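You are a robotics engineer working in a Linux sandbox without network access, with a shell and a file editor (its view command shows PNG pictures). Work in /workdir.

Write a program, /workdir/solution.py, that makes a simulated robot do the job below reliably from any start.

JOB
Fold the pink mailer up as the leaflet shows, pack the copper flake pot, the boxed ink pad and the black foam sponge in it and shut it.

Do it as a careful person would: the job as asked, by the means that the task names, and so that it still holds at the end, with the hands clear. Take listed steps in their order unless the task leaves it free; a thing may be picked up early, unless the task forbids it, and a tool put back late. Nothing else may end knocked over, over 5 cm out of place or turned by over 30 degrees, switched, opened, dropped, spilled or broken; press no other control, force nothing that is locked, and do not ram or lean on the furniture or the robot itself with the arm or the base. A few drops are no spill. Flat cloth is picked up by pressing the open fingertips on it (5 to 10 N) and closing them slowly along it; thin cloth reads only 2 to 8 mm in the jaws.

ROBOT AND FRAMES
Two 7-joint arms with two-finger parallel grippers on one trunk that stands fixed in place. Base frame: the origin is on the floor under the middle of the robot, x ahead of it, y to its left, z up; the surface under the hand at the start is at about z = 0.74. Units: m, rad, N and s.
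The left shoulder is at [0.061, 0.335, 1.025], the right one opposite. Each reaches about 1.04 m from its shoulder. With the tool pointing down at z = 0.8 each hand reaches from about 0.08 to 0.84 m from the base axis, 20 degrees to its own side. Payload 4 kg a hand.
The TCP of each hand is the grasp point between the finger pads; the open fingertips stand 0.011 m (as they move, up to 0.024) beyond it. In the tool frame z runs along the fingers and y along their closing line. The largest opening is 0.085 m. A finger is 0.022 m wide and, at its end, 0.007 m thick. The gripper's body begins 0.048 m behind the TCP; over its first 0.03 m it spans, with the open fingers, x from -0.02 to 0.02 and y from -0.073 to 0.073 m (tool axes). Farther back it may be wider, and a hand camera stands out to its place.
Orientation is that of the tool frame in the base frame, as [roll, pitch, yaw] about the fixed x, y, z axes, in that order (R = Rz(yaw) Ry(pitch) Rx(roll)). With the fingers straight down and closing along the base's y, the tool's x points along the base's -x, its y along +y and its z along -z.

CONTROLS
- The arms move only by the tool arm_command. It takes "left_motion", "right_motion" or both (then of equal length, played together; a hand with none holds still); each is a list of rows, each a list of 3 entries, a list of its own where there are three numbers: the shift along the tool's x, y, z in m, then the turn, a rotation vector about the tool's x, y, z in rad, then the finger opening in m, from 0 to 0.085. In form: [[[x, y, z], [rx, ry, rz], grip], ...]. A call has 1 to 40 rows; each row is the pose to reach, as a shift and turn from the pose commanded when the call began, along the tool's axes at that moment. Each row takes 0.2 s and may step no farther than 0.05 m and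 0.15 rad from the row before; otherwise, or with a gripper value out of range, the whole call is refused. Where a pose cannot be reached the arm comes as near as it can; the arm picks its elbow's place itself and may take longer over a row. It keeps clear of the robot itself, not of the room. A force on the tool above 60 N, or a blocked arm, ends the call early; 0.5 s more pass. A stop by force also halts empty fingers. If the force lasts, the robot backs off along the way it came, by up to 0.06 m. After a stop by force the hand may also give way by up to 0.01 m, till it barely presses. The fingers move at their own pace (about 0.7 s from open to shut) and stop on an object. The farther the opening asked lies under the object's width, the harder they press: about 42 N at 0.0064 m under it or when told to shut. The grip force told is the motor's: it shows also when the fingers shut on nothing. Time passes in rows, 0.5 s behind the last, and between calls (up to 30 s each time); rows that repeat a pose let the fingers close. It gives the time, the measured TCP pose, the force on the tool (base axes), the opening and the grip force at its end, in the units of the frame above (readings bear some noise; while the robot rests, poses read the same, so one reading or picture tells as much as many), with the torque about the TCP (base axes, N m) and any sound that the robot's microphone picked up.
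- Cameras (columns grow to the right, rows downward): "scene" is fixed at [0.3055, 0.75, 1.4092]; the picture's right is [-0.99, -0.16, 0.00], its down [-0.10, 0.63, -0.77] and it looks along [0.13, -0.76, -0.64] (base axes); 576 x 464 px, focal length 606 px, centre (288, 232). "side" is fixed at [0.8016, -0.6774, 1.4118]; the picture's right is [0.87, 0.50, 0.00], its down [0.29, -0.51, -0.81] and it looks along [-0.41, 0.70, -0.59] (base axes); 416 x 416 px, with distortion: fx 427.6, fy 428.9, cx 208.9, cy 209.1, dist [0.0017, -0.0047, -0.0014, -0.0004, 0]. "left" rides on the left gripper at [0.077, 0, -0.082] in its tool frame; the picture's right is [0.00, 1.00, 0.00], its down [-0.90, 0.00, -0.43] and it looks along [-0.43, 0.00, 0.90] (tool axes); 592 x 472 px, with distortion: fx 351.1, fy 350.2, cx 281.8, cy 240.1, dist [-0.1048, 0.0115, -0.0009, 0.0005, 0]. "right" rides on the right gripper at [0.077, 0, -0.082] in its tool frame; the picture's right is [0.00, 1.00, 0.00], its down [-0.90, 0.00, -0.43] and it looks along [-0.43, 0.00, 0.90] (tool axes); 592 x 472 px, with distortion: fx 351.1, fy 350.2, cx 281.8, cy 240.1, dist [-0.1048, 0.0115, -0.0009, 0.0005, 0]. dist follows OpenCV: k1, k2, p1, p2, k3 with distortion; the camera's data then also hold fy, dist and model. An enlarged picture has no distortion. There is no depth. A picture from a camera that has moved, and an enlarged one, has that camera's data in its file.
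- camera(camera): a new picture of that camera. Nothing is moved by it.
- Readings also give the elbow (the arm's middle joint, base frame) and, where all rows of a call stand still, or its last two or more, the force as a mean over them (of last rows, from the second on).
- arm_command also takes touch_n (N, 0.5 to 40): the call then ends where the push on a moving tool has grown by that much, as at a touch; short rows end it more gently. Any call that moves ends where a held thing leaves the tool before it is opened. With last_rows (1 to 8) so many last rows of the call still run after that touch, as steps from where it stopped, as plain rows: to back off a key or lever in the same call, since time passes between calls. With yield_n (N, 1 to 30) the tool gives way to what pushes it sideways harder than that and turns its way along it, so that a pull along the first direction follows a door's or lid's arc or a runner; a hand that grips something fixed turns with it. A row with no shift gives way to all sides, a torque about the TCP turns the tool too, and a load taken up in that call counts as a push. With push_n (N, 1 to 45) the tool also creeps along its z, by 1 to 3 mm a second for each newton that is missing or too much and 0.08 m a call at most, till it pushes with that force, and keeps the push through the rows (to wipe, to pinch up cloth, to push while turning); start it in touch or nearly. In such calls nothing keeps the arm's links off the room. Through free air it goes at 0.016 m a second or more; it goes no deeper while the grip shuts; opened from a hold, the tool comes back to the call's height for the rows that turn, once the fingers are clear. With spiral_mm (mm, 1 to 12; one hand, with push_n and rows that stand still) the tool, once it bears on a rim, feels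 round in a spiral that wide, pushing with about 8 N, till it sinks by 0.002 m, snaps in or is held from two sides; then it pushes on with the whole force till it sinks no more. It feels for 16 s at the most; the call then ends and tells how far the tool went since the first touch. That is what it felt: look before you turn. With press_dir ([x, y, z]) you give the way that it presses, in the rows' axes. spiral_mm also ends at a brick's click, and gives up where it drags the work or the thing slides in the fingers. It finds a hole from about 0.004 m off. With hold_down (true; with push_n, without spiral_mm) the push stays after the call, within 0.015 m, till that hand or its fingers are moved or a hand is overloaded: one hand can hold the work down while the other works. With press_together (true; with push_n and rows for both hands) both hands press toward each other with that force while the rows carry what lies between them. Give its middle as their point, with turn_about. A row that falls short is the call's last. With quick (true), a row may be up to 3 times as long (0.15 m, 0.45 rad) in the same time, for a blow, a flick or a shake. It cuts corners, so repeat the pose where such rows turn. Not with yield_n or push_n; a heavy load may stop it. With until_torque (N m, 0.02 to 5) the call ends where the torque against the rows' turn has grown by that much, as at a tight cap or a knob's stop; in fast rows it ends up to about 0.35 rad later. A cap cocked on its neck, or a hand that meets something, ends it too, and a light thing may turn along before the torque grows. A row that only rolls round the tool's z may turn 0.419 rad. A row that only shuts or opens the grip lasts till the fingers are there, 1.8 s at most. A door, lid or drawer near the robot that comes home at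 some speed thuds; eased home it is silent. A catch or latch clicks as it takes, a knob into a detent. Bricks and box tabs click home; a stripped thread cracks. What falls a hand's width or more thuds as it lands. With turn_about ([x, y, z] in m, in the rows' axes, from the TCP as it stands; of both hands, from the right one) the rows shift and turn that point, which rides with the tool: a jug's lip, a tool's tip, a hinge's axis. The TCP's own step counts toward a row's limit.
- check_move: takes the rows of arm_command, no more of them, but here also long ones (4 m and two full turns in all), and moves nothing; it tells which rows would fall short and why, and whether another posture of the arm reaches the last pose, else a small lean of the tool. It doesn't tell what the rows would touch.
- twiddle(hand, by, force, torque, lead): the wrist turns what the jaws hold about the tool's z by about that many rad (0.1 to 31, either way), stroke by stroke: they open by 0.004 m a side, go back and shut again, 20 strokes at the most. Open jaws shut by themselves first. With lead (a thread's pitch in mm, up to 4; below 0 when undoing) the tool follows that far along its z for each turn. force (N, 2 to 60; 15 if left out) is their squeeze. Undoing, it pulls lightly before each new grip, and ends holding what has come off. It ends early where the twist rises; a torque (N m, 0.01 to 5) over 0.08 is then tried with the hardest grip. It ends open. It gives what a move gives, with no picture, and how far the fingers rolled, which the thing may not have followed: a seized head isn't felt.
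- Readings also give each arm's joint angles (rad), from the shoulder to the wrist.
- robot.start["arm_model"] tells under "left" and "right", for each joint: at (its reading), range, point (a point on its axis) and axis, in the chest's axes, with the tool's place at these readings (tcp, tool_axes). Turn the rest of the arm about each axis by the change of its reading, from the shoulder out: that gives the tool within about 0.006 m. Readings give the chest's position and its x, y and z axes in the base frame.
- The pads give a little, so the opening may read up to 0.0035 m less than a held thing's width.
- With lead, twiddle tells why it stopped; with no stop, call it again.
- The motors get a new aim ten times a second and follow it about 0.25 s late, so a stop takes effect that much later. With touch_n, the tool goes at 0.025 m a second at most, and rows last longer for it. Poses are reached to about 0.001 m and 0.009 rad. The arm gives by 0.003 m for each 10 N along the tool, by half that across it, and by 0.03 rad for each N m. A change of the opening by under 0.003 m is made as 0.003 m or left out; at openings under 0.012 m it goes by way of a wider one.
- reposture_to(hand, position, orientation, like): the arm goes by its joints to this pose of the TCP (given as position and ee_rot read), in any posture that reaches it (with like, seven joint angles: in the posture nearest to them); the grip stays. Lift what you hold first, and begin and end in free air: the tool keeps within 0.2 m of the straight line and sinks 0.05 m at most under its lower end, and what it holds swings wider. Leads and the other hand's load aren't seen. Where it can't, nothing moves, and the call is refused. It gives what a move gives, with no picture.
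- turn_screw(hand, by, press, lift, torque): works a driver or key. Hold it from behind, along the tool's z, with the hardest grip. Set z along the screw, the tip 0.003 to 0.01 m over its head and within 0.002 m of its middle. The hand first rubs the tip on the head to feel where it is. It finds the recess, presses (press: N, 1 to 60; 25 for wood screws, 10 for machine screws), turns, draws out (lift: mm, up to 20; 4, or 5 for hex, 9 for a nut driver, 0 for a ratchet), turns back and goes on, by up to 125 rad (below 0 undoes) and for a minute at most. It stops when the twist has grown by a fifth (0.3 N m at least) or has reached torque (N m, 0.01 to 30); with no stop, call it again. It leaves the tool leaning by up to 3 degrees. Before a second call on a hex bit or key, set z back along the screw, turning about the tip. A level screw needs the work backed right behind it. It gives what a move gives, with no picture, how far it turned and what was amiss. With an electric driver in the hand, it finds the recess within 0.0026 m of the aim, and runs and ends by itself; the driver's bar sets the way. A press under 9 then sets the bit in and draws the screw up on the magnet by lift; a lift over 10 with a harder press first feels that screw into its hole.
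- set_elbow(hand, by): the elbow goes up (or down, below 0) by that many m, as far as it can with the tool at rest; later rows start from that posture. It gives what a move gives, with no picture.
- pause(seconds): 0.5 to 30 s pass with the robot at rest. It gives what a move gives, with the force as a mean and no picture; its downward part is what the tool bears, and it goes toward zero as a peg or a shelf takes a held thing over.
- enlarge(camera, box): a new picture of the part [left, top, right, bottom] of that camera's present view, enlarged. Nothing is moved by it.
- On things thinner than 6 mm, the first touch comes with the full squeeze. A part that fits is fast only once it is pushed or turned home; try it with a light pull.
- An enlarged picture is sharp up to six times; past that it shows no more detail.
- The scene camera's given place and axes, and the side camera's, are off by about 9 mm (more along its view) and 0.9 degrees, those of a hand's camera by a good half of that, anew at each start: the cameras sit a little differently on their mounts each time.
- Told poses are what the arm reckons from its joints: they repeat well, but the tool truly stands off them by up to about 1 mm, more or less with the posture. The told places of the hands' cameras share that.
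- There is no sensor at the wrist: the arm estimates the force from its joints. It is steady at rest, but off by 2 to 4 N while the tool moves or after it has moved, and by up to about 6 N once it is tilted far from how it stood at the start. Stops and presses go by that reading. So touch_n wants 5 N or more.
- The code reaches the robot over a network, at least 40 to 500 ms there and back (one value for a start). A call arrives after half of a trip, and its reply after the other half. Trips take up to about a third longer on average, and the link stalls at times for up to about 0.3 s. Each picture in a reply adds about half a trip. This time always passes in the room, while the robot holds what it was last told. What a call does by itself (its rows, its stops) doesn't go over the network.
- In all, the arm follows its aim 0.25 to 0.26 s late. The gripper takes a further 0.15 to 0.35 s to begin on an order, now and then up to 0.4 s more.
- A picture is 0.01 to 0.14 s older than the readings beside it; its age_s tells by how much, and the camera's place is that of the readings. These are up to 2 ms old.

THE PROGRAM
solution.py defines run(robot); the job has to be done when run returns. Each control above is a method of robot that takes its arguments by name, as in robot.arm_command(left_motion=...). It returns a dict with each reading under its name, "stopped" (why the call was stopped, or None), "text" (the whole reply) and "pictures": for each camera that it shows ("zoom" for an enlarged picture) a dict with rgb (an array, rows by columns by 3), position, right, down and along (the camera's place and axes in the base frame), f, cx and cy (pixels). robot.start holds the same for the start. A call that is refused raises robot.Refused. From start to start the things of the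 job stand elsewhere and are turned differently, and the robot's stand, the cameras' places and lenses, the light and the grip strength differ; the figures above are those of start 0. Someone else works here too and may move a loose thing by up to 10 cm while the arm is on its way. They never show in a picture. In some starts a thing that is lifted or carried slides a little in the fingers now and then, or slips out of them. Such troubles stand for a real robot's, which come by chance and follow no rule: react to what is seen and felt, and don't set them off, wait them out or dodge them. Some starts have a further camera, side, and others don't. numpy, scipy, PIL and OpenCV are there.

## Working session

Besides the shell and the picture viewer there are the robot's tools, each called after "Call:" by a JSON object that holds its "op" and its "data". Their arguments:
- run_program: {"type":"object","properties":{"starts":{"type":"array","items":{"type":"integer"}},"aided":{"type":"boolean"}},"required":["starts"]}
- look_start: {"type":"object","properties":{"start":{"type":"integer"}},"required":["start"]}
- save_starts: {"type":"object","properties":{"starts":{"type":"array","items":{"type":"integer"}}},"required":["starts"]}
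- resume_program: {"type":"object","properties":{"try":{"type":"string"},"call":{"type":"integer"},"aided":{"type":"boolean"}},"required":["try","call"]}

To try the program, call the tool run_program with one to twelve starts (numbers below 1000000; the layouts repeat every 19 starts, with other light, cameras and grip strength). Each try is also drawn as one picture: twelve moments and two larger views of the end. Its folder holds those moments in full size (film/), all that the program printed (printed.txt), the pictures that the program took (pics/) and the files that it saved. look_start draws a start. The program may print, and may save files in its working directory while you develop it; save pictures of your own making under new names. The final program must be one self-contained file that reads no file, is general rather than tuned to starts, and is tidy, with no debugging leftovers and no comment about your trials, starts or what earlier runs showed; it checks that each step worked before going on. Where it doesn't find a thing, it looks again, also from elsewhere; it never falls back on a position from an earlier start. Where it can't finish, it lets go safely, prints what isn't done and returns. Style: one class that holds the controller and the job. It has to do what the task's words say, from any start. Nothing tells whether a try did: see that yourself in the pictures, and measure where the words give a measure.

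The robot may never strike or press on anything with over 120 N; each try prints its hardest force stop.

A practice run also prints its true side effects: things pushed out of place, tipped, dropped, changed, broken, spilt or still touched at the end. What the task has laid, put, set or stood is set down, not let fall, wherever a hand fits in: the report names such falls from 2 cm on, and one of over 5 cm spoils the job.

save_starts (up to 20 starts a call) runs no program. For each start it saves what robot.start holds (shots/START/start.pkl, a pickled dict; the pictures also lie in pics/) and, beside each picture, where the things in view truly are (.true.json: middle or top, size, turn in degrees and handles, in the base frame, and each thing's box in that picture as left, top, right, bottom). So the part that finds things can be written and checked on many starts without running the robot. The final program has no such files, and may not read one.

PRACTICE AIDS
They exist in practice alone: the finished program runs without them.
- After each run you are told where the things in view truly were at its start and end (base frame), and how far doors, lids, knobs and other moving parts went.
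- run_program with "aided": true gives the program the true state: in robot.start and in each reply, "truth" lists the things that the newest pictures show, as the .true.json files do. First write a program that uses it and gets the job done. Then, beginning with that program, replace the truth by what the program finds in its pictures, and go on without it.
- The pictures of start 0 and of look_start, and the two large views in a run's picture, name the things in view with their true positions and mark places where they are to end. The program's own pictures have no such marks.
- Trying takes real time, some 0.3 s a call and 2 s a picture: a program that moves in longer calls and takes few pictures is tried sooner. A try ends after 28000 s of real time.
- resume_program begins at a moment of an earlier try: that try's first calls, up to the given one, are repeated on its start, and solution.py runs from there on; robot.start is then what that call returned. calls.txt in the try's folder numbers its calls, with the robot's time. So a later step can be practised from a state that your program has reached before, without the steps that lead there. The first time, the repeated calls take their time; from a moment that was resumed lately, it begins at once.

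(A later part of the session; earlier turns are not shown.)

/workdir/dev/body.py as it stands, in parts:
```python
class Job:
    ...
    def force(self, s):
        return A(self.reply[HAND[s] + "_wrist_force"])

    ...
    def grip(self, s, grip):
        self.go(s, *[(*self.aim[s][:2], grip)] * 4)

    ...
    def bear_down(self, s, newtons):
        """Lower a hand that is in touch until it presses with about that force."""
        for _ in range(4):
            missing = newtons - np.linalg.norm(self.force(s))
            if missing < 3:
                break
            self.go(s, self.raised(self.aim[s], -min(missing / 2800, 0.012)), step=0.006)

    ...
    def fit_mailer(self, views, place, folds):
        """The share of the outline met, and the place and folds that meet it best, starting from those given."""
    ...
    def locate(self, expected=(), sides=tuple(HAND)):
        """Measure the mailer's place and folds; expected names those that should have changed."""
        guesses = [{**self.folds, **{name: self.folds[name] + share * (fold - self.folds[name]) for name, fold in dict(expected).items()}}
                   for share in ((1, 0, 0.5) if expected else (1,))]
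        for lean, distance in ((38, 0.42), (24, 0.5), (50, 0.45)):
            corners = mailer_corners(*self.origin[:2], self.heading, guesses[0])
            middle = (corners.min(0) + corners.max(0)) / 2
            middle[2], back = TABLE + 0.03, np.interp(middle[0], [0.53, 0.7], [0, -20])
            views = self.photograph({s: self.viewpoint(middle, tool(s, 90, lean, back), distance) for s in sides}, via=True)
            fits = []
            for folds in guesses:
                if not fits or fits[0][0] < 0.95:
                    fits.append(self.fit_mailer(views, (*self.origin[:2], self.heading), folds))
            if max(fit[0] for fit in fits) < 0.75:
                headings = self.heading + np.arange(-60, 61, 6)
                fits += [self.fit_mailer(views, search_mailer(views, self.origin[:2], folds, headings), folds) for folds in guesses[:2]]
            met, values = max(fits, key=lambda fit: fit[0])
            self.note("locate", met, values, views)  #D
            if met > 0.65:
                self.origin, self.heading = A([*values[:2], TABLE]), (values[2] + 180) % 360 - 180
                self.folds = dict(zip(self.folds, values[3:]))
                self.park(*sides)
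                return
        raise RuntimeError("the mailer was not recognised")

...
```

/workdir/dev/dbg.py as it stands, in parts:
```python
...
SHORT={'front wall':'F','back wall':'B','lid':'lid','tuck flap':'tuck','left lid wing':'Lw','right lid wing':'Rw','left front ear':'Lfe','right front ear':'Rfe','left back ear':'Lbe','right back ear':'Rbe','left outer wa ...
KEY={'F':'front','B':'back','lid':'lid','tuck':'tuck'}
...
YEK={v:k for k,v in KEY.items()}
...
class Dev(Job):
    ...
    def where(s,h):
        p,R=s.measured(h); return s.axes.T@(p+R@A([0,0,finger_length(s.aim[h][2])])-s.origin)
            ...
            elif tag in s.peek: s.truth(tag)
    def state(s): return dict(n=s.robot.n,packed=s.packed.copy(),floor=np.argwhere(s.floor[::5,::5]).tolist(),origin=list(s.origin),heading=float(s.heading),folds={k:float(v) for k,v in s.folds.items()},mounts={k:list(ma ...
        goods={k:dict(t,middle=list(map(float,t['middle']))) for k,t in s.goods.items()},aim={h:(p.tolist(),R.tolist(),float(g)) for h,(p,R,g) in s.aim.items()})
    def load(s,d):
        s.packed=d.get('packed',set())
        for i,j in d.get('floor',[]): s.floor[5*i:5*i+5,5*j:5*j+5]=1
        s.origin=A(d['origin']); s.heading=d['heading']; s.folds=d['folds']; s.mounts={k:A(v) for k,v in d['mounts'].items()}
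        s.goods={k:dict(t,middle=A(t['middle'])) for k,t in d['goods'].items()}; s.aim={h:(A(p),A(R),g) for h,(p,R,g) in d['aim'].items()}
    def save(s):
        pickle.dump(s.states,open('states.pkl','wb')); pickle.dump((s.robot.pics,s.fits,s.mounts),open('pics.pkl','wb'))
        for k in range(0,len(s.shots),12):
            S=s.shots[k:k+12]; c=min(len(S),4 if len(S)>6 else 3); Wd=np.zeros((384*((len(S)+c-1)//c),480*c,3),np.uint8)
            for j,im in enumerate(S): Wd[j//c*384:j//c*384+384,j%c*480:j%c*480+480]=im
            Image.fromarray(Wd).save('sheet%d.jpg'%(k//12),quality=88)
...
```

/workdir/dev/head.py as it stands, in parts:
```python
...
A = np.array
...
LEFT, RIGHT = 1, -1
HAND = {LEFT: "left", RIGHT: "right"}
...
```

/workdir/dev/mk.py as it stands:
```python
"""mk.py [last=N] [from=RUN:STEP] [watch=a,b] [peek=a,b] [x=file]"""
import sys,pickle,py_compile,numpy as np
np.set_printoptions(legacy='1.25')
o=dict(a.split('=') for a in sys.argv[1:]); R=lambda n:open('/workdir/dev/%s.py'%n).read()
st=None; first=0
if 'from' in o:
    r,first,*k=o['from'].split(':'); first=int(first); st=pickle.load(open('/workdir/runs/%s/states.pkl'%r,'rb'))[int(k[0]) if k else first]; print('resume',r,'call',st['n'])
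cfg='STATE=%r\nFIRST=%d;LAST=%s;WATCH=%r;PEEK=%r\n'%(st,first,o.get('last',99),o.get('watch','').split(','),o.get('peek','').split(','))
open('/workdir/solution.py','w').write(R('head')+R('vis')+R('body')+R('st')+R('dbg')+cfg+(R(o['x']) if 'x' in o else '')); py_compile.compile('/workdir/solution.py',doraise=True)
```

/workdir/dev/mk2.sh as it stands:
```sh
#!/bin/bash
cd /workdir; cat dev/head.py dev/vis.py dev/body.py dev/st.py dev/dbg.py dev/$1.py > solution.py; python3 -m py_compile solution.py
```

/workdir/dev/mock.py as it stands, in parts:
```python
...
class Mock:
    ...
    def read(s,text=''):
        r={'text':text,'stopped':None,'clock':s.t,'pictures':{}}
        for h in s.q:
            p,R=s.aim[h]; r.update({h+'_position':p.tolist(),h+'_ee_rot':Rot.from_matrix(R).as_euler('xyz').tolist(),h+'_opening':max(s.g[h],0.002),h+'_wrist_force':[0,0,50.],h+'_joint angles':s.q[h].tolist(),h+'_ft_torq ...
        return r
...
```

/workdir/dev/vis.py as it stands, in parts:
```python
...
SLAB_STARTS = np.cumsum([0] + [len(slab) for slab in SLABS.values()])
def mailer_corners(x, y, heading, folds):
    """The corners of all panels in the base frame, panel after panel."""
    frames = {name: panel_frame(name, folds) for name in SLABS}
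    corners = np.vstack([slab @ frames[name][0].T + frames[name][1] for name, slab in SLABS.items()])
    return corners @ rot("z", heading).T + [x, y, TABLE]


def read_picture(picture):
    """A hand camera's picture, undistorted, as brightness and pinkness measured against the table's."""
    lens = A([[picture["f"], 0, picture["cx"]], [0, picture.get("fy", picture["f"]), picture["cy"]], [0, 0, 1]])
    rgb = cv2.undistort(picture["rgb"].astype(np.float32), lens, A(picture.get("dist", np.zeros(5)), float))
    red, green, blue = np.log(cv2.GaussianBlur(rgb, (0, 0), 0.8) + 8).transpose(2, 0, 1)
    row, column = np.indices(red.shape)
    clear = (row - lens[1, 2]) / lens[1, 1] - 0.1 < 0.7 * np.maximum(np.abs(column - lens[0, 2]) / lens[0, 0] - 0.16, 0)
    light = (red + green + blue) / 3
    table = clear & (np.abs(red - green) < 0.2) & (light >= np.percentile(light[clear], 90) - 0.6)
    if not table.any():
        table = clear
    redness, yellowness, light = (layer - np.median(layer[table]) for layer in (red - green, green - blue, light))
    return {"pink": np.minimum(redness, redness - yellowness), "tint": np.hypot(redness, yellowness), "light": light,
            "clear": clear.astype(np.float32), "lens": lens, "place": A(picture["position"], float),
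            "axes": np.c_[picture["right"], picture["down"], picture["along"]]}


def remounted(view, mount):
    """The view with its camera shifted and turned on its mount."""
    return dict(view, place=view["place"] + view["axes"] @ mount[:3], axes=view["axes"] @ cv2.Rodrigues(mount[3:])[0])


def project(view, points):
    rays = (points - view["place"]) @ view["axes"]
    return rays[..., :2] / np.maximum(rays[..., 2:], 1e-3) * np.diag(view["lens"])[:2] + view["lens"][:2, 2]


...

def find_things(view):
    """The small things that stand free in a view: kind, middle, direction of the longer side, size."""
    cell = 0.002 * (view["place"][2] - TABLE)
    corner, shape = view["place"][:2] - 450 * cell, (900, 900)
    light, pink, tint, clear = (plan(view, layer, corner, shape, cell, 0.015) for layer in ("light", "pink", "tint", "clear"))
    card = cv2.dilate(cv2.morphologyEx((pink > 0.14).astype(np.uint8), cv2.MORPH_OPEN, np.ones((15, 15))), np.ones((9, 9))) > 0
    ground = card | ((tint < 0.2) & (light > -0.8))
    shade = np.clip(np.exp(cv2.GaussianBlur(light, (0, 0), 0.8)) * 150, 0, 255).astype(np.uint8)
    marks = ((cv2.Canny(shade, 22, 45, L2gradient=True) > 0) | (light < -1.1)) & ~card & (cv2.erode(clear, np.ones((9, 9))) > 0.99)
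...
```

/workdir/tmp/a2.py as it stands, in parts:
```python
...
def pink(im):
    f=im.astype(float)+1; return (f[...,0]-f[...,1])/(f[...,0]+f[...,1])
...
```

```bash
cd /workdir && python3 - <<'E'
v=open('dev/vis.py').read()
i=v.index("def find_things(view):")
v=v[:i]+'''def coverage(views, place, folds):
    """How much more pink than else the mailer, so placed and folded, covers in the views, in square centimetres."""
    corners, total = mailer_corners(*place, folds), 0.0
    for view in views:
        pixels, mask = np.round(project(view, corners) * 8).astype(np.int32), np.zeros_like(view["votes"])
        for first, end in zip(SLAB_STARTS, SLAB_STARTS[1:]):
            cv2.fillConvexPoly(mask, cv2.convexHull(pixels[first:end]), 1.0, shift=4)
        total += np.vdot(mask, view["votes"]) * (200 * np.linalg.norm(view["place"] - corners[0]) / view["lens"][0, 0]) ** 2
    return total


def better_folds(views, place, folds):
    """The folds with every crease changed that, at quite another angle, covers clearly more of the pink."""
    choices = [[{name: angle} for angle in range(-10, 101, 10)] for name in ("lid", "tuck", ("wing", LEFT), ("wing", RIGHT))]
    choices += [[{("outer", s): outer, ("top", s): 0.36 * curl, ("inner", s): 0.64 * curl}
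                 for outer in range(0, 91, 15) for curl in (0, 40, 80, 115)] for s in HAND]
    choices += [[{(wall + " ear", s): angle} for angle in range(-40, 41, 20)] for wall in ("front", "back") for s in HAND]
    for _ in range(3):
        changes = [(coverage(views, place, {**folds, **change}), change) for choice in choices for change in choice]
        covered, change = max(changes, key=lambda pair: pair[0])
        if covered < coverage(views, place, folds) + 4:
            break
        folds = {**folds, **change}
    return folds


'''+v[i:]
v=v.replace('''    return {"pink": np.minimum(redness, redness - yellowness), "tint": np.hypot(redness, yellowness), "light": light,
            "clear"''','''    pink = np.minimum(redness, redness - yellowness)
    votes = (np.where(pink > 0.17, 1, -1) * (clear & (light > -1.2))).astype(np.float32)[::2, ::2].copy()
    return {"pink": pink, "votes": votes, "tint": np.hypot(redness, yellowness), "light": light,
            "clear"''')
open('dev/vis.py','w').write(v)
E
mkdir -p tmp && cat > tmp/v1.py <<'E'
import sys,pickle,time
R=lambda n:open('/workdir/dev/%s.py'%n).read()
exec(R('head')+R('vis')+R('body')+R('st')+R('dbg'))
def views_at(P,n,M):
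    ps=[p for p in P if n-1<=p[0]<=n]
    T={}
    for p in ps: T.update(p[3])
    return [remounted(read_picture(dict(p[2],rgb=cv2.imdecode(p[2]['rgb'],1))),M[LEFT if p[1]=='left' else RIGHT]) for p in ps],{KEY[SHORT[k[12:]]]:t['now'] for k,t in T.items() if 'now' in t and k[12:] in SHORT}
if __name__=='__main__':
  for r in sys.argv[1:]:
    P,F,M=pickle.load(open('/workdir/runs/%s/pics.pkl'%r,'rb')); print(r)
    for n,v,prior,met in F:
        V,T=views_at(P,n,M); f=dict(zip(prior,v[3:])); t=time.time()
        g=better_folds(V,v[:3],f); dt=time.time()-t
        bad=['%s %.0f/%.0f'%(YEK[k],f[k],T[k]) for k in T if abs(f[k]-T[k])>20]
        ch=['%s->%.0f'%(YEK[k],g[k]) for k in g if g[k]!=f[k]]
        if bad or ch: print('  ',n,'met %.2f'%met,'bad',bad,'chg',ch,'gain %.1f'%(coverage(V,v[:3],g)-coverage(V,v[:3],f)),'%.1fs'%dt)
E
python3 tmp/v1.py 057_start3 057_start7 057_start10 057_start12 057_start14 057_start15 060_start7
```

```text
057_start3
   93 met 0.79 bad [] chg ['lid->-10', 'Lw->100'] gain 22.2 0.2s
   102 met 0.96 bad [] chg ['lid->0'] gain 5.5 0.1s
   112 met 0.98 bad [] chg ['Ro->0', 'Rt->0', 'Ri->0'] gain 4.0 0.1s
   164 met 0.95 bad [] chg ['lid->0'] gain 5.6 0.1s
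   176 met 0.96 bad [] chg ['lid->0'] gain 9.9 0.1s
   189 met 0.83 bad ['Lw -1/23', 'Lbe 90/58'] chg ['lid->0', 'Lw->20'] gain 39.0 0.2s
   202 met 0.79 bad ['Rw -1/20', 'Lbe 89/58'] chg ['Rw->20'] gain 21.5 0.1s
   218 met 0.80 bad ['Rw -0/20', 'Lbe 89/58'] chg ['Rw->20'] gain 16.5 0.2s
   244 met 0.86 bad ['Rw -0/35', 'Lbe 89/58'] chg ['Rw->30'] gain 14.0 0.1s
   270 met 0.75 bad ['Rt 89/38', 'Ro 93/49'] chg ['Ro->30', 'Rt->41', 'Ri->74'] gain 89.9 0.1s
   287 met 0.77 bad ['Rt 89/38', 'Ro 99/49'] chg ['Ro->15', 'Rt->41', 'Ri->74', 'Rw->10'] gain 96.7 0.2s
   307 met 0.79 bad ['Ri 91/70', 'Rt 89/38'] chg ['tuck->0', 'Ro->30', 'Rt->41', 'Ri->74', 'Rw->10'] gain 92.9 0.2s
   327 met 0.82 bad ['Ri 91/70', 'Rt 89/38'] chg ['tuck->0', 'Ro->30', 'Rt->41', 'Ri->74'] gain 92.4 0.2s
   350 met 0.82 bad ['Rw 98/17', 'Ri 91/70', 'Rt 89/38', 'Ro 95/42'] chg ['Ro->30', 'Rt->41', 'Ri->74', 'Rw->30'] gain 51.6 0.2s
   365 met 0.79 bad ['Rw 98/11', 'Rt 89/40'] chg ['Ro->30', 'Rt->41', 'Ri->74', 'Rw->20'] gain 81.6 0.2s
   381 met 0.85 bad ['Rw 96/-25', 'Rt 89/42'] chg ['Ro->45', 'Rt->14', 'Ri->26'] gain 80.5 0.1s
   399 met 0.81 bad ['Rw 96/-17', 'Rt 89/41'] chg ['tuck->50', 'Ro->45', 'Rt->29', 'Ri->51', 'Rw->-10'] gain 125.7 0.2s
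   416 met 0.80 bad ['Rw 96/-5', 'Rt 89/41', 'Ro 89/33'] chg ['Ro->30', 'Rt->41', 'Ri->74', 'Rw->0'] gain 120.9 0.2s
   433 met 0.81 bad ['Rw 96/-4', 'Rt 89/44', 'Ro 90/33'] chg ['Ro->30', 'Rt->41', 'Ri->74', 'Rw->0'] gain 120.8 0.2s
057_start7
   101 met 0.81 bad [] chg ['Lbe->-40', 'Lw->100'] gain 24.3 0.2s
   161 met 0.95 bad [] chg ['tuck->0'] gain 4.8 0.1s
   237 met 0.16 bad ['Ri 1/71', 'Rt 0/36', 'Ro -0/50'] chg ['lid->-10', 'tuck->30', 'Lo->15', 'Lt->0', 'Li->0'] gain 131.8 0.2s
   240 met 0.23 bad ['Ri 1/71', 'Rt 0/36', 'Ro -0/50'] chg ['lid->-10', 'Lw->100', 'Ro->60', 'Rt->14', 'Ri->26'] gain 113.6 0.2s
   243 met 0.18 bad ['Rt 89/36', 'Ro 90/50'] chg ['lid->-10', 'tuck->-10', 'Lfe->0'] gain 142.0 0.2s
057_start10
   78 met 0.78 bad [] chg ['Rbe->-40', 'Ro->90', 'Rt->29', 'Ri->51'] gain 40.6 0.2s
   122 met 0.94 bad [] chg ['lid->0'] gain 5.1 0.2s
   242 met 0.95 bad [] chg ['tuck->0'] gain 4.4 0.1s
   348 met 0.82 bad ['Rw 98/7'] chg ['Lw->10', 'Rw->10'] gain 24.6 0.2s
   364 met 0.94 bad ['Rw 98/4'] chg ['Rw->10'] gain 18.4 0.2s
   380 met 0.93 bad ['Rw 95/-40'] chg ['Rw->-10'] gain 26.6 0.1s
057_start12
   97 met 0.83 bad [] chg ['Lw->100'] gain 12.6 0.1s
   117 met 0.97 bad [] chg ['lid->0'] gain 4.4 0.2s
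   132 met 0.96 bad [] chg ['lid->0'] gain 6.1 0.2s
   169 met 0.83 bad [] chg ['tuck->-10'] gain 19.0 0.2s
   181 met 0.83 bad [] chg ['tuck->-10'] gain 18.2 0.2s
   251 met 0.94 bad [] chg ['tuck->0'] gain 4.4 0.1s
057_start14
   93 met 0.85 bad [] chg ['lid->-10', 'tuck->-10', 'Lw->20'] gain 23.9 0.2s
   189 met 0.84 bad ['Lw -1/20'] chg ['Lw->20'] gain 26.9 0.1s
   205 met 0.86 bad ['Lw -0/20'] chg ['Lw->20'] gain 25.8 0.2s
   234 met 0.79 bad ['Rw -1/26', 'Rbe 90/60'] chg ['Rw->20'] gain 32.3 0.2s
   260 met 0.84 bad ['Rw -1/50'] chg ['lid->0', 'Rw->50'] gain 43.7 0.2s
   286 met 0.23 bad ['Rw -1/46', 'Ri 91/66', 'lid -0/29', 'Rt 89/37', 'Rbe 90/55', 'Ro 91/41', 'B 85/55'] chg ['lid->-10', 'tuck->-10', 'Ro->0', 'Rt->29', 'Ri->51'] gain 239.3 0.2s
   289 met 0.30 bad ['Rw -1/46', 'lid -0/29', 'Ri 91/66', 'Rbe 90/55', 'Ro 91/41', 'B 89/55', 'Lbe 93/69'] chg ['lid->-10', 'tuck->-10', 'Ro->0', 'Rt->41', 'Ri->74'] gain 184.4 0.2s
   292 met 0.34 bad ['Ri 91/66', 'Rw -2/46', 'Ro 91/41', 'Rbe 90/55', 'lid 0/29', 'B 90/55', 'Lbe 93/69'] chg ['lid->-10', 'Lw->100', 'Ro->45', 'Rt->29', 'Ri->51'] gain 179.7 0.2s
057_start15
   81 met 0.97 bad [] chg ['lid->0'] gain 4.4 0.1s
   106 met 0.84 bad [] chg ['Rw->100'] gain 16.0 0.1s
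   116 met 0.96 bad [] chg ['lid->0'] gain 5.6 0.2s
   126 met 0.98 bad [] chg ['lid->0'] gain 6.3 0.2s
   146 met 0.98 bad [] chg ['lid->0'] gain 6.4 0.2s
   195 met 0.83 bad [] chg ['tuck->-10'] gain 5.4 0.2s
   247 met 0.86 bad ['Rt 45/73', 'Ri 46/106', 'Ro 45/90'] chg ['tuck->0', 'Ro->90', 'Rt->41', 'Ri->74'] gain 56.1 0.2s
   276 met 0.95 bad [] chg ['tuck->0'] gain 6.0 0.2s
   407 met 0.99 bad [] chg ['tuck->50'] gain 4.9 0.2s
060_start7
   299 met 0.89 bad ['Ri 47/72'] chg [] gain 0.0 0.1s
   337 met 0.87 bad ['Ri 47/67'] chg [] gain 0.0 0.1s
   374 met 0.90 bad ['Ri 47/68'] chg [] gain 0.0 0.1s
```

```bash
cd /workdir && cat > tmp/v2.py <<'E'
import sys; exec(open('/workdir/tmp/v1.py').read().split("if __name__")[0])
out=[]
for a in sys.argv[1:]:
    r,n=a.split(':'); n=int(n); P,F,M=pickle.load(open('/workdir/runs/%s/pics.pkl'%r,'rb'))
    _,v,prior,met=[f for f in F if f[0]==n][0]; V,T=views_at(P,n,M); f=dict(zip(prior,v[3:]))
    for view,p in zip(V,[p for p in P if n-1<=p[0]<=n]):
        im=cv2.undistort(cv2.imdecode(p[2]['rgb'],1),view['lens'],A(p[2]['dist'],float)); px=project(view,mailer_corners(*v[:3],f)).astype(np.int32)
        for a_,b_ in zip(SLAB_STARTS,SLAB_STARTS[1:]): cv2.polylines(im,[cv2.convexHull(px[a_:b_])],True,(0,255,0),1)
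        cv2.putText(im,a,(5,20),0,0.7,(255,255,0),2); out.append(im)
while len(out)%3: out.append(out[0]*0)
Image.fromarray(np.vstack([np.hstack(out[i:i+3]) for i in range(0,len(out),3)])).save('/workdir/tmp/o.jpg',quality=85)
E
python3 tmp/v2.py 057_start12:169 057_start15:106 057_start7:101 057_start15:195
```

```text
(no output)
```

View /workdir/tmp/o.jpg

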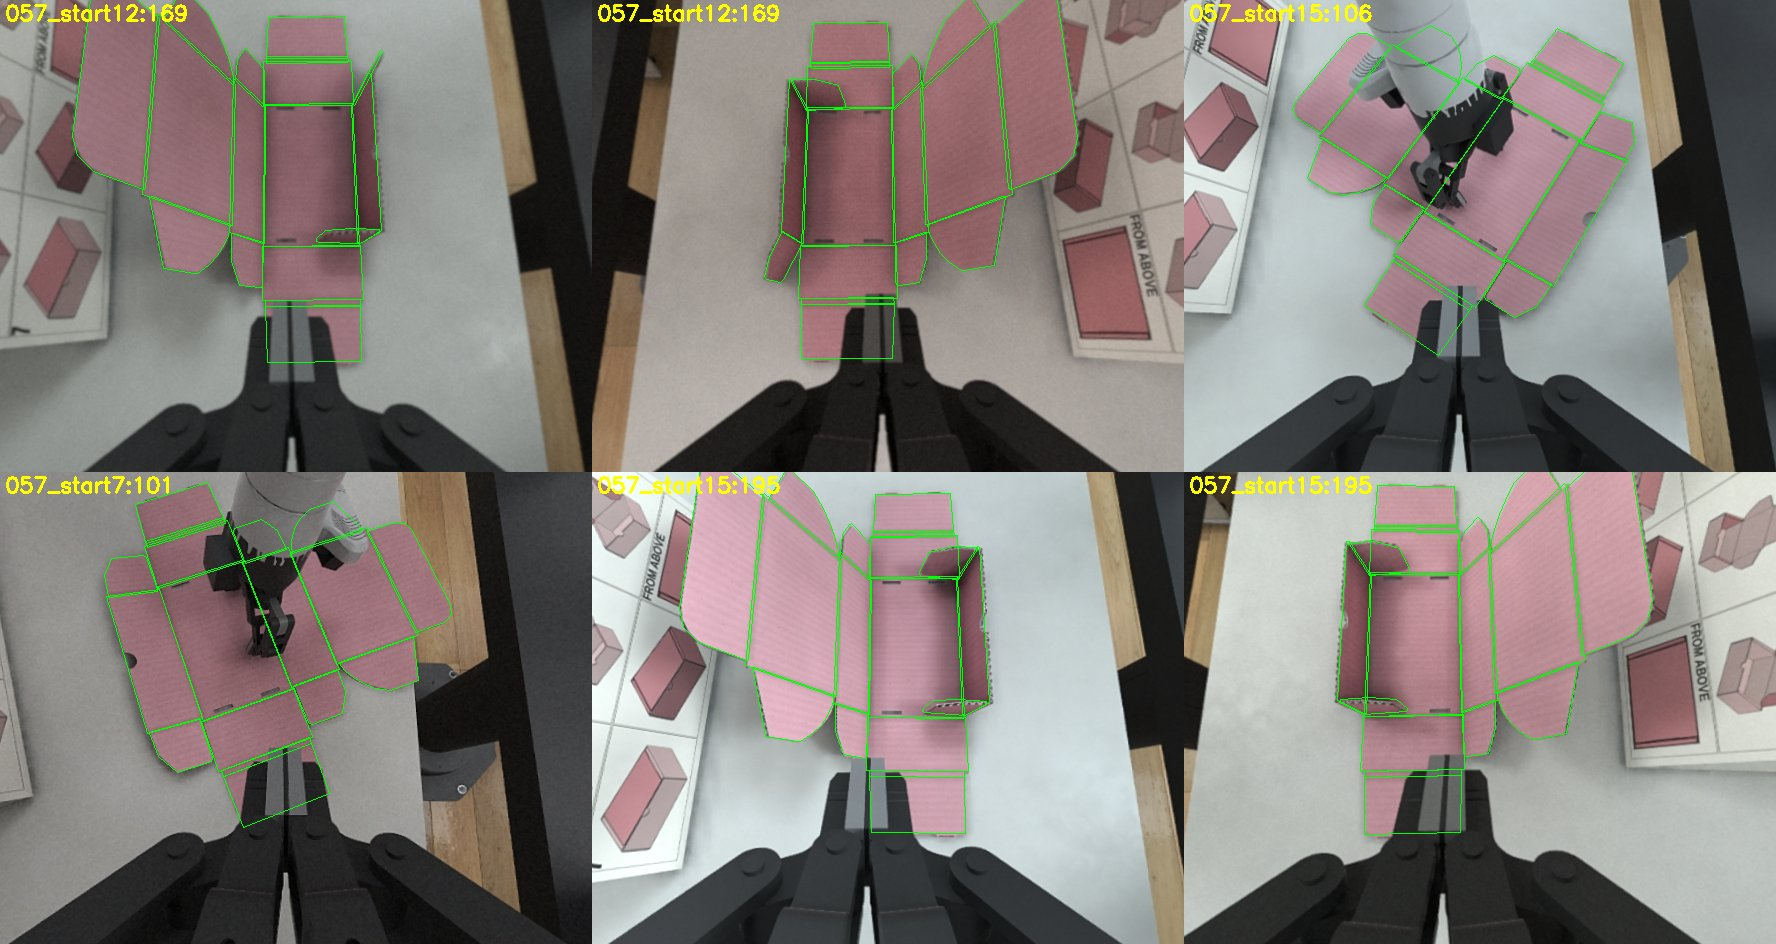

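```bash
cd /workdir && python3 - <<'E'
v=open('dev/vis.py').read()
v=v.replace('''[[{name: angle} for angle in range(-10, 101, 10)] for name in ("lid", "tuck", ("wing", LEFT), ("wing", RIGHT))]''','''[[{name: angle} for angle in range(0, 101, 10)] for name in ("lid", "tuck", ("wing", LEFT), ("wing", RIGHT))]''')
v=v.replace("coverage(views, place, folds) + 4","coverage(views, place, folds) + 10").replace("for curl in (0, 40, 80, 115)]","for curl in (0, 40, 80, 110, 180)]")
open('dev/vis.py','w').write(v)
E
cat > tmp/v3.py <<'E'
import sys; exec(open('/workdir/tmp/v1.py').read().split("if __name__")[0])
for r in sys.argv[1:]:
    P,F,M=pickle.load(open('/workdir/runs/%s/pics.pkl'%r,'rb')); print(r)
    for n,v,prior,met in F:
        V,T=views_at(P,n,M); f=dict(zip(prior,v[3:]))
        if len(V)<2 or met<0.5: continue
        g=better_folds(V,v[:3],f)
        bad=lambda f:['%s %.0f/%.0f'%(YEK[k],f[k],T[k]) for k in T if abs(f[k]-T[k])>15]
        if g!=f:
            m2,v2=Job.fit_mailer(None,V,v[:3],g); f2=dict(zip(g,v2[3:]))
            print('  ',n,'met %.2f -> %.2f'%(met,m2),bad(f),'=>',bad(f2),[YEK[k] for k in g if g[k]!=f[k]])
        elif bad(f): print('  ',n,'met %.2f'%met,bad(f),'missed')
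E
python3 tmp/v3.py 057_start3 057_start7 057_start10 057_start12 057_start14 057_start15 060_start7
```

```text
057_start3
   189 met 0.83 -> 0.91 ['Lw -1/23', 'Lbe 90/58'] => ['Lbe 90/58'] ['Lw']
   202 met 0.79 -> 0.86 ['Rw -1/20', 'Lbe 89/58'] => ['Lbe 89/58'] ['Rw']
   218 met 0.80 -> 0.88 ['Rw -0/20', 'Lbe 89/58'] => ['Lbe 89/58'] ['Rw']
   244 met 0.86 -> 0.88 ['Rw -0/35', 'Rt 89/70', 'Ri 91/109', 'Lbe 89/58'] => ['Rt 89/70', 'Ri 91/109', 'Lbe 89/58'] ['Rw']
   270 met 0.75 -> 0.86 ['Ri 91/71', 'Rt 89/38', 'Ro 93/49'] => ['Ri 115/71', 'Rt 60/38'] ['Ro', 'Rt', 'Ri']
   287 met 0.77 -> 0.88 ['Ri 91/71', 'Rt 89/38', 'Ro 99/49'] => ['Ri 115/71', 'Rt 60/38'] ['Ro', 'Rt', 'Ri']
   307 met 0.79 -> 0.87 ['Ri 91/70', 'Rt 89/38'] => ['Ri 115/70', 'Rt 61/38'] ['Ro', 'Rt', 'Ri']
   327 met 0.82 -> 0.96 ['Ri 91/70', 'Rt 89/38'] => [] ['Ro', 'Rt', 'Ri']
   350 met 0.82 -> 0.92 ['Rw 98/17', 'Ri 91/70', 'Rt 89/38', 'Ro 95/42'] => ['Rw 98/17', 'Ri 115/70', 'Rt 62/38'] ['Ro', 'Rt', 'Ri']
   365 met 0.79 -> 0.95 ['Rw 98/11', 'Ri 91/72', 'Rt 89/40'] => ['Ri 115/72', 'Rt 62/40'] ['Ro', 'Rt', 'Ri', 'Rw']
   381 met 0.85 -> 0.89 ['Rw 96/-25', 'Ri 91/75', 'Rt 89/42'] => ['Rw 96/-25', 'Ri 28/75', 'Rt 16/42'] ['Ro', 'Rt', 'Ri']
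   399 met 0.81 -> 0.90 ['Rw 96/-17', 'Rt 89/41'] => ['Rw -0/-17', 'Ri 56/80'] ['Ro', 'Rt', 'Ri', 'Rw']
   416 met 0.80 -> 0.88 ['Rw 96/-5', 'Rt 89/41', 'Ro 89/33'] => ['Rw 96/-5', 'Ri 51/84'] ['Ro', 'Rt', 'Ri']
   433 met 0.81 -> 0.87 ['Rw 96/-4', 'Rt 89/44', 'Ro 90/33'] => ['Rw 96/-4', 'Ri 50/81', 'Rt 28/44'] ['Ro', 'Rt', 'Ri']
057_start7
057_start10
   348 met 0.82 -> 0.91 ['Rw 98/7'] => [] ['Lw', 'Rw']
   364 met 0.94 -> 0.98 ['Rw 98/4'] => [] ['Rw']
   380 met 0.93 -> 0.88 ['Rw 95/-40'] => ['Rw -0/-40'] ['Rw']
057_start12
057_start14
   189 met 0.84 -> 0.92 ['Lw -1/20'] => [] ['Lw']
   205 met 0.86 -> 0.91 ['Lw -0/20'] => [] ['Lw']
   234 met 0.79 -> 0.88 ['Rw -1/26', 'Rbe 90/60'] => ['Rbe 89/60'] ['Rw']
   260 met 0.84 -> 0.91 ['Rw -1/50', 'Rt 89/72', 'Ri 91/107'] => ['Rt 89/72', 'Ri 91/107'] ['Rw']
057_start15
   247 met 0.86 -> 0.94 ['Rt 45/73', 'Ri 46/106', 'Ro 45/90'] => [] ['Ro', 'Rt', 'Ri']
060_start7
   299 met 0.89 ['Ri 47/72'] missed
   337 met 0.87 ['Ri 47/67'] missed
   374 met 0.90 ['Ri 47/68'] missed
   386 met 0.89 ['Ri 50/68'] missed
```

```bash
cd /workdir && python3 - <<'E'
v=open('dev/vis.py').read()
i=v.index("    choices = [[{name: angle}"); j=v.index("        covered, change = max(")
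v=v[:i]+'''    choices = [{name: angle} for name in ("lid", "tuck", ("wing", LEFT), ("wing", RIGHT)) for angle in range(0, 101, 10)]
    sides = [(90, 89, 91)] + [(outer, *curl) for outer in range(0, 76, 15) for curl in ((0, 0), (40, 70))]
    choices += [{("outer", s): outer, ("top", s): top, ("inner", s): inner} for s in HAND for outer, top, inner in sides]
    for _ in range(3):
        changes = [(coverage(views, place, {**folds, **change}), change) for change in choices]
'''+v[j:]
open('dev/vis.py','w').write(v)
b=open('dev/body.py').read()
b=b.replace('''            met, values = max(fits, key=lambda fit: fit[0])
''','''            met, values = max(fits, key=lambda fit: fit[0])
            folds = dict(zip(self.folds, values[3:]))
            others = better_folds(views, values[:3], folds) if len(views) > 1 else folds
            if others != folds:
                met, values = max((met, values), self.fit_mailer(views, values[:3], others), key=lambda fit: fit[0])
''')
open('dev/body.py','w').write(b)
d=open('dev/dbg.py').read()
d=d.replace("    def state(s):","""    def bear_down(s,h,n):
        Job.bear_down(s,h,n)
        if n!=42 and n!=18: print('   (%d:%.0f)'%(n,np.linalg.norm(s.force(h))),end='')
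    def state(s):""")
open('dev/dbg.py','w').write(d)
E
cat > dev/x7.py <<'E'
_once=[1]
def press_tabs(self,s):
    if _once: _once.pop(); self.grip(s,0.003); self.clicks=1
    else: Job.press_tabs(self,s)
Dev.press_tabs=press_tabs
E
python3 dev/mk.py from=057_start7:10 x=x7 peek=side88,side180,seat,lid75
```

```text
resume 057_start7 call 212
```

Call:
{"op": "resume_program", "data": {"try": "057_start7", "call": 212, "aided": true}}

```text
start 7: the program ran to its end; ended at 973 s after 294 calls; force stops 0; side effects: none; picture: runs/063_start7/film.png
truly, at the start (base frame, m): pink mailer middle [0.531, -0.001, 0.741], turned 111.0 degrees; copper flake pot middle [0.393, 0.274, 0.756], turned -165.0 degrees; pink mailer inside top [0.528, -0.002, 0.743], turned 111.0 degrees; boxed ink pad middle [0.404, -0.306, 0.751], turned -76.0 degrees; black foam sponge middle [0.489, -0.265, 0.749]; pink mailer right inner wall middle [0.463, 0.181, 0.741], turned to 0.0 degrees (shut 90.0, open 0.0); pink mailer right wall top middle [0.475, 0.149, 0.741], turned to 0.0 degrees (shut 90.0, open 0.0); pink mailer right outer wall middle [0.487, 0.116, 0.741], turned to -0.0 degrees (shut 90.0, open 0.0); pink mailer right front ear middle [0.572, 0.137, 0.741], turned to -0.0 degrees (shut 90.0, open 0.0); pink mailer right back ear middle [0.41, 0.076, 0.741], turned to 0.0 degrees (shut 90.0, open 0.0); pink mailer front wall middle [0.613, 0.03, 0.741], turned to 0.0 degrees (shut 90.0, open 0.0); pink mailer left lid wing middle [0.405, -0.161, 0.741], turned to 0.0 degrees (shut 90.0, open 0.0); pink mailer left back ear middle [0.491, -0.139, 0.741], turned to 0.0 degrees (shut 90.0, open 0.0); pink mailer left inner wall middle [0.6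, -0.182, 0.741], turned to 0.0 degrees (shut 90.0, open 0.0); pink mailer left wall top middle [0.588, -0.15, 0.741], turned to 0.0 degrees (shut 90.0, open 0.0); pink mailer back wall middle [0.449, -0.032, 0.741], turned to -0.0 degrees (shut 90.0, open 0.0)
truly, at the end (base frame, m): pink mailer middle [0.427, 0.011, 0.741], turned -50.0 degrees; copper flake pot middle [0.424, 0.044, 0.759], turned -138.0 degrees; pink mailer inside top [0.43, 0.014, 0.743], turned -50.0 degrees; boxed ink pad middle [0.401, 0.009, 0.754], turned 44.0 degrees; black foam sponge middle [0.469, 0.004, 0.752]; pink mailer left lid wing middle [0.398, 0.124, 0.86], turned to 8.5 degrees (shut 90.0, open 0.0); pink mailer tuck flap middle [0.448, 0.029, 0.928], turned to 57.4 degrees (shut 90.0, open 0.0); pink mailer lid middle [0.468, 0.046, 0.859], turned to 1.5 degrees (shut 90.0, open 0.0); pink mailer left wall top middle [0.369, 0.08, 0.805], turned to 87.9 degrees (shut 90.0, open 0.0); pink mailer left outer wall middle [0.367, 0.083, 0.773], turned to 89.6 degrees (shut 90.0, open 0.0); pink mailer left inner wall middle [0.371, 0.077, 0.774], turned to 91.5 degrees (shut 90.0, open 0.0); pink mailer right wall top middle [0.485, -0.058, 0.804], turned to 93.2 degrees (shut 90.0, open 0.0); pink mailer right lid wing middle [0.501, -0.029, 0.859], turned to 99.4 degrees (shut 90.0, open 0.0); pink mailer right outer wall middle [0.487, -0.06, 0.773], turned to 89.6 degrees (shut 90.0, open 0.0); pink mailer right inner wall middle [0.482, -0.055, 0.773], turned to 86.1 degrees (shut 90.0, open 0.0); pink mailer back wall middle [0.47, 0.047, 0.773], turned to 90.6 degrees (shut 90.0, open 0.0)
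truly, parts that move: pink mailer right inner wall turns from 90 (shut) to 0 (open) degrees: 0 at the start, 0 to 123.9 on the way, 86.1 at the end; pink mailer right wall top turns from 90 (shut) to 0 (open) degrees: 0 at the start, 0 to 94.5 on the way, 93.2 at the end; pink mailer right outer wall turns from 90 (shut) to 0 (open) degrees: -0 at the start, -0 to 94.6 on the way, 89.6 at the end; pink mailer right front ear turns from 90 (shut) to 0 (open) degrees: -0 at the start, -0 to 110.4 on the way, 89.5 at the end; pink mailer right back ear turns from 90 (shut) to 0 (open) degrees: 0 at the start, 0 to 123.4 on the way, 89.5 at the end; pink mailer front wall turns from 90 (shut) to 0 (open) degrees: 0 at the start, 0 to 89.5 on the way, 89.5 at the end; pink mailer left lid wing turns from 90 (shut) to 0 (open) degrees: 0 at the start, -2.4 to 9.5 on the way, 8.5 at the end; pink mailer left back ear turns from 90 (shut) to 0 (open) degrees: 0 at the start, 0 to 90.1 on the way, 89.5 at the end
hand out of reach, approached as far as the arm can: row 1 (row 1: joint 4 at its end (1 is at the shoulder); short by 0.008 
   >> 458 left hand out of reach, approached as far as the arm can: row 1 (row 1: joint 4 at its end (1 is at the shoulder); short by 0.008 
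While trying to fold the left wing: out of reach, approached as far as the arm can: row 1 (row 1: joint 4 at its end (1 is at the shoulder); short by 0.008 m and 0.052 rad)
   locate #467 met 0.99 at[426 13] 40 err[-1.5 1.8] -0.0 tuck=58 Rt=88/93 Ri=91/86
  #471 again B=91 Li=92 Lo=90 Lt=88 Lw=8 Ri=86 Ro=90 Rt=93 Rw=99 lid=2 tuck=57 ('[-0 -2 1]', 0, 0)
   >> 476 left hand out of reach, approached as far as the arm can: row 14 (row 14: joint 4 at its end (1 is at the shoulder); short by 0.00
   >> 477 left hand out of reach, approached as far as the arm can: row 1 (row 1: joint 4 at its end (1 is at the shoulder); short by 0.009 
   >> 478 left hand out of reach, approached as far as the arm can: row 1 (row 1: joint 4 at its end (1 is at the shoulder); short by 0.008 
   >> 479 left hand out of reach, approached as far as the arm can: row 1 (row 1: joint 4 at its end (1 is at the shoulder); short by 0.009 
   >> 480 left hand out of reach, approached as far as the arm can: row 1 (row 1: joint 4 at its end (1 is at the shoulder); short by 0.008 
   >> 481 left hand out of reach, approached as far as the arm can: row 1 (row 1: joint 4 at its end (1 is at the shoulder); short by 0.008 
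   >> 482 left hand out of reach, approached as far as the arm can: row 1 (row 1: joint 4 at its end (1 is at the shoulder); short by 0.008 
   >> 483 left hand out of reach, approached as far as the arm can: row 1 (row 1: joint 4 at its end (1 is at the shoulder); short by 0.008 
   >> 484 left hand out of reach, approached as far as the arm can: row 1 (row 1: joint 4 at its end (1 is at the shoulder); short by 0.008 
While trying to fold the left wing: out of reach, approached as far as the arm can: row 1 (row 1: joint 4 at its end (1 is at the shoulder); short by 0.008 m and 0.052 rad)
   locate #493 met 0.98 at[426 13] 40 err[-1.3 2.1] -0.1 Rt=88/93 Ri=91/86
  #497 again B=91 Li=92 Lo=90 Lt=88 Lw=8 Ri=86 Ro=90 Rt=93 Rw=99 tuck=57 ('[-0 -2 1]', 0, 0)
  #500 abort B=91 Li=92 Lo=90 Lt=88 Lw=8 Ri=86 Ro=90 Rt=93 Rw=99 tuck=57 ('[-0 -2 1]', 0, 0)
  #502 abort B=91 Li=92 Lo=90 Lt=88 Lw=8 Ri=86 Ro=90 Rt=93 Rw=99 tuck=57 ('[-0 -2 1]', 0, 0)
Stopped: could not fold the left wing. Not done: fold the left wing; shut the lid
```

```bash
cd /workdir && grep -v "row 1 (row 1" runs/063_start7/printed.txt | sed -E 's/ (Lbe|Lfe|Rbe|Rfe)=-?[0-9\/]+//g' | cut -c1-170 | head -70
```

```text
10 roll the right side wall #212 t=417
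  #222 side88 F=76 Ri=13 Ro=95 Rt=17 lid=2 ('[-1 -1 1]', 0, 0)
  #226 side180 B=85 F=76 Ri=97 Ro=89 Rt=50 lid=5 ('[-3 -2 2]', 0, 0)
   locate #235 met 0.88 at[485 2] 5 err[-0.3 1.4] 0.4 Ro=46/50 Rt=45/31 Ri=47/69
  #239 again Ri=69 Ro=50 Rt=31 ('[0 -1 1]', 0, 0)
  #247 side88 F=77 Ri=69 Ro=85 Rt=31 lid=3 ('[-3 0 2]', 0, 0)
  #251 side180 B=86 F=77 Ri=104 Ro=89 Rt=44 lid=4 ('[-2 -1 1]', 0, 0)
   (28:26)   (36:35)   (44:42)   (50:48)   >> 265 heard: click, click
   >> 266 stopped in row 1 (right hand): the held thing left the tool
   (55:52)   seat #268 r[28 -90 11] e[2 0 25] F[-9 -7 51] g10.0
  #270 seat B=91 F=88 Lw=-2 Ri=86 Ro=90 Rt=94 ('[9 -2 1]', 2, 0)
   locate #278 met 0.96 at[492 0] -0 err[-0.5 1.2] -0.2 F=91? B=91? Ro=90 Rt=89/93 Ri=91/86
11 roll the left side wall #279 t=539
  #289 side88 F=88 Li=10 Lo=90 Lt=34 Rt=93 lid=-4 ('[11 -6 11]', 1, 10)
  #293 side180 F=88 Li=46 Lo=89 Lt=98 Rt=93 ('[4 -1 2]', 0, 0)
   >> 297 heard: click, click
   (28:26)   seat #300 l[27 89 13] e[1 -2 13] F[-2 -1 26] g9.6
  #302 seat B=91 Li=92 Lo=90 Lt=88 Rt=93 ('[6 -1 2]', -1, 0)
   locate #310 met 0.99 at[496 -0] 0 err[0.5 0.6] 0.0 Lo=88 Lt=89 Li=91 Rt=89/93 Ri=91/86
12 pack the copper flake pot #311 t=595
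   locate #325 met 0.99 at[496 -0] 0 err[0.6 0.6] 0.0 Rt=88/93 Ri=91/86
   contents 589.0 ('coppe', '[25 24 19]') ('boxed', '[-116 -422 11]') ('black', '[4 -443 9]')
13 pack the black foam sponge #329 t=630
   locate #343 met 0.98 at[496 -0] 0 err[0.9 0.8] 0.1 Rt=88/93 Ri=91/86
   contents 1651.0 ('coppe', '[25 24 19]') ('boxed', '[-116 -422 11]') ('black', '[27 -32 12]')
14 pack the boxed ink pad #347 t=668
   locate #361 met 0.98 at[496 -0] 0 err[0.6 0.7] 0.1 Rt=88/93 Ri=91/86
   contents 2964.0 ('coppe', '[25 24 19]') ('boxed', '[-14 13 14]') ('black', '[27 -32 12]')
15 fold the tuck flap and the right wing #365 t=703
   wing #378 r[57 -44 128] e[-0 -1 -0] F[3 -5 2] g8.0
   locate #384 met 0.95 at[494 1] 0 err[-1.0 0.8] 0.5 tuck=51/56 Rt=88/93 Ri=91/86 Rw=98/95
  #388 again Li=92 Lo=90 Lt=88 Ri=86 Ro=90 Rt=93 Rw=95 tuck=56 ('[1 -1 1]', 0, 0)
   wing #401 r[57 -44 128] e[-0 -2 -0] F[3 -2 1] g8.0
   locate #407 met 0.97 at[493 1] 0 err[-0.8 1.1] 0.3 tuck=53/58 Rt=88/93 Ri=91/86
16 fold the left wing #408 t=797
   >> 414 stopped in row 10 (right hand): the held thing left the tool
   wing #416 l[54 43 128] e[-0 0 0] F[3 3 2] g0.0
   locate #422 met 0.98 at[462 13] 20 err[-0.9 1.3] -0.2 Lw=4/8 Rt=88/93 Ri=91/86
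  #426 again Li=92 Lo=90 Lt=88 Lw=8 Ri=86 Ro=90 Rt=93 Rw=100 lid=2 tuck=58 ('[0 -2 1]', 0, 0)
   >> 432 stopped in row 10 (right hand): the held thing left the tool
   wing #434 l[51 43 127] e[0 1 -0] F[4 -0 1] g0.0
   locate #440 met 0.96 at[425 12] 40 err[-1.7 1.1] -0.1 Rt=88/93 Ri=91/86
  #444 again B=91 Li=92 Lo=90 Lt=88 Lw=8 Ri=86 Ro=90 Rt=93 Rw=99 lid=2 tuck=57 ('[1 -2 1]', 0, 0)
   >> 450 left hand out of reach, approached as far as the arm can: row 14 (row 14: joint 4 at its end (1 is at the shoulder); short by 0.00
   locate #467 met 0.99 at[426 13] 40 err[-1.5 1.8] -0.0 tuck=58 Rt=88/93 Ri=91/86
  #471 again B=91 Li=92 Lo=90 Lt=88 Lw=8 Ri=86 Ro=90 Rt=93 Rw=99 lid=2 tuck=57 ('[-0 -2 1]', 0, 0)
   >> 476 left hand out of reach, approached as far as the arm can: row 14 (row 14: joint 4 at its end (1 is at the shoulder); short by 0.00
   locate #493 met 0.98 at[426 13] 40 err[-1.3 2.1] -0.1 Rt=88/93 Ri=91/86
  #497 again B=91 Li=92 Lo=90 Lt=88 Lw=8 Ri=86 Ro=90 Rt=93 Rw=99 tuck=57 ('[-0 -2 1]', 0, 0)
  #500 abort B=91 Li=92 Lo=90 Lt=88 Lw=8 Ri=86 Ro=90 Rt=93 Rw=99 tuck=57 ('[-0 -2 1]', 0, 0)
  #502 abort B=91 Li=92 Lo=90 Lt=88 Lw=8 Ri=86 Ro=90 Rt=93 Rw=99 tuck=57 ('[-0 -2 1]', 0, 0)
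Stopped: could not fold the left wing. Not done: fold the left wing; shut the lid
```

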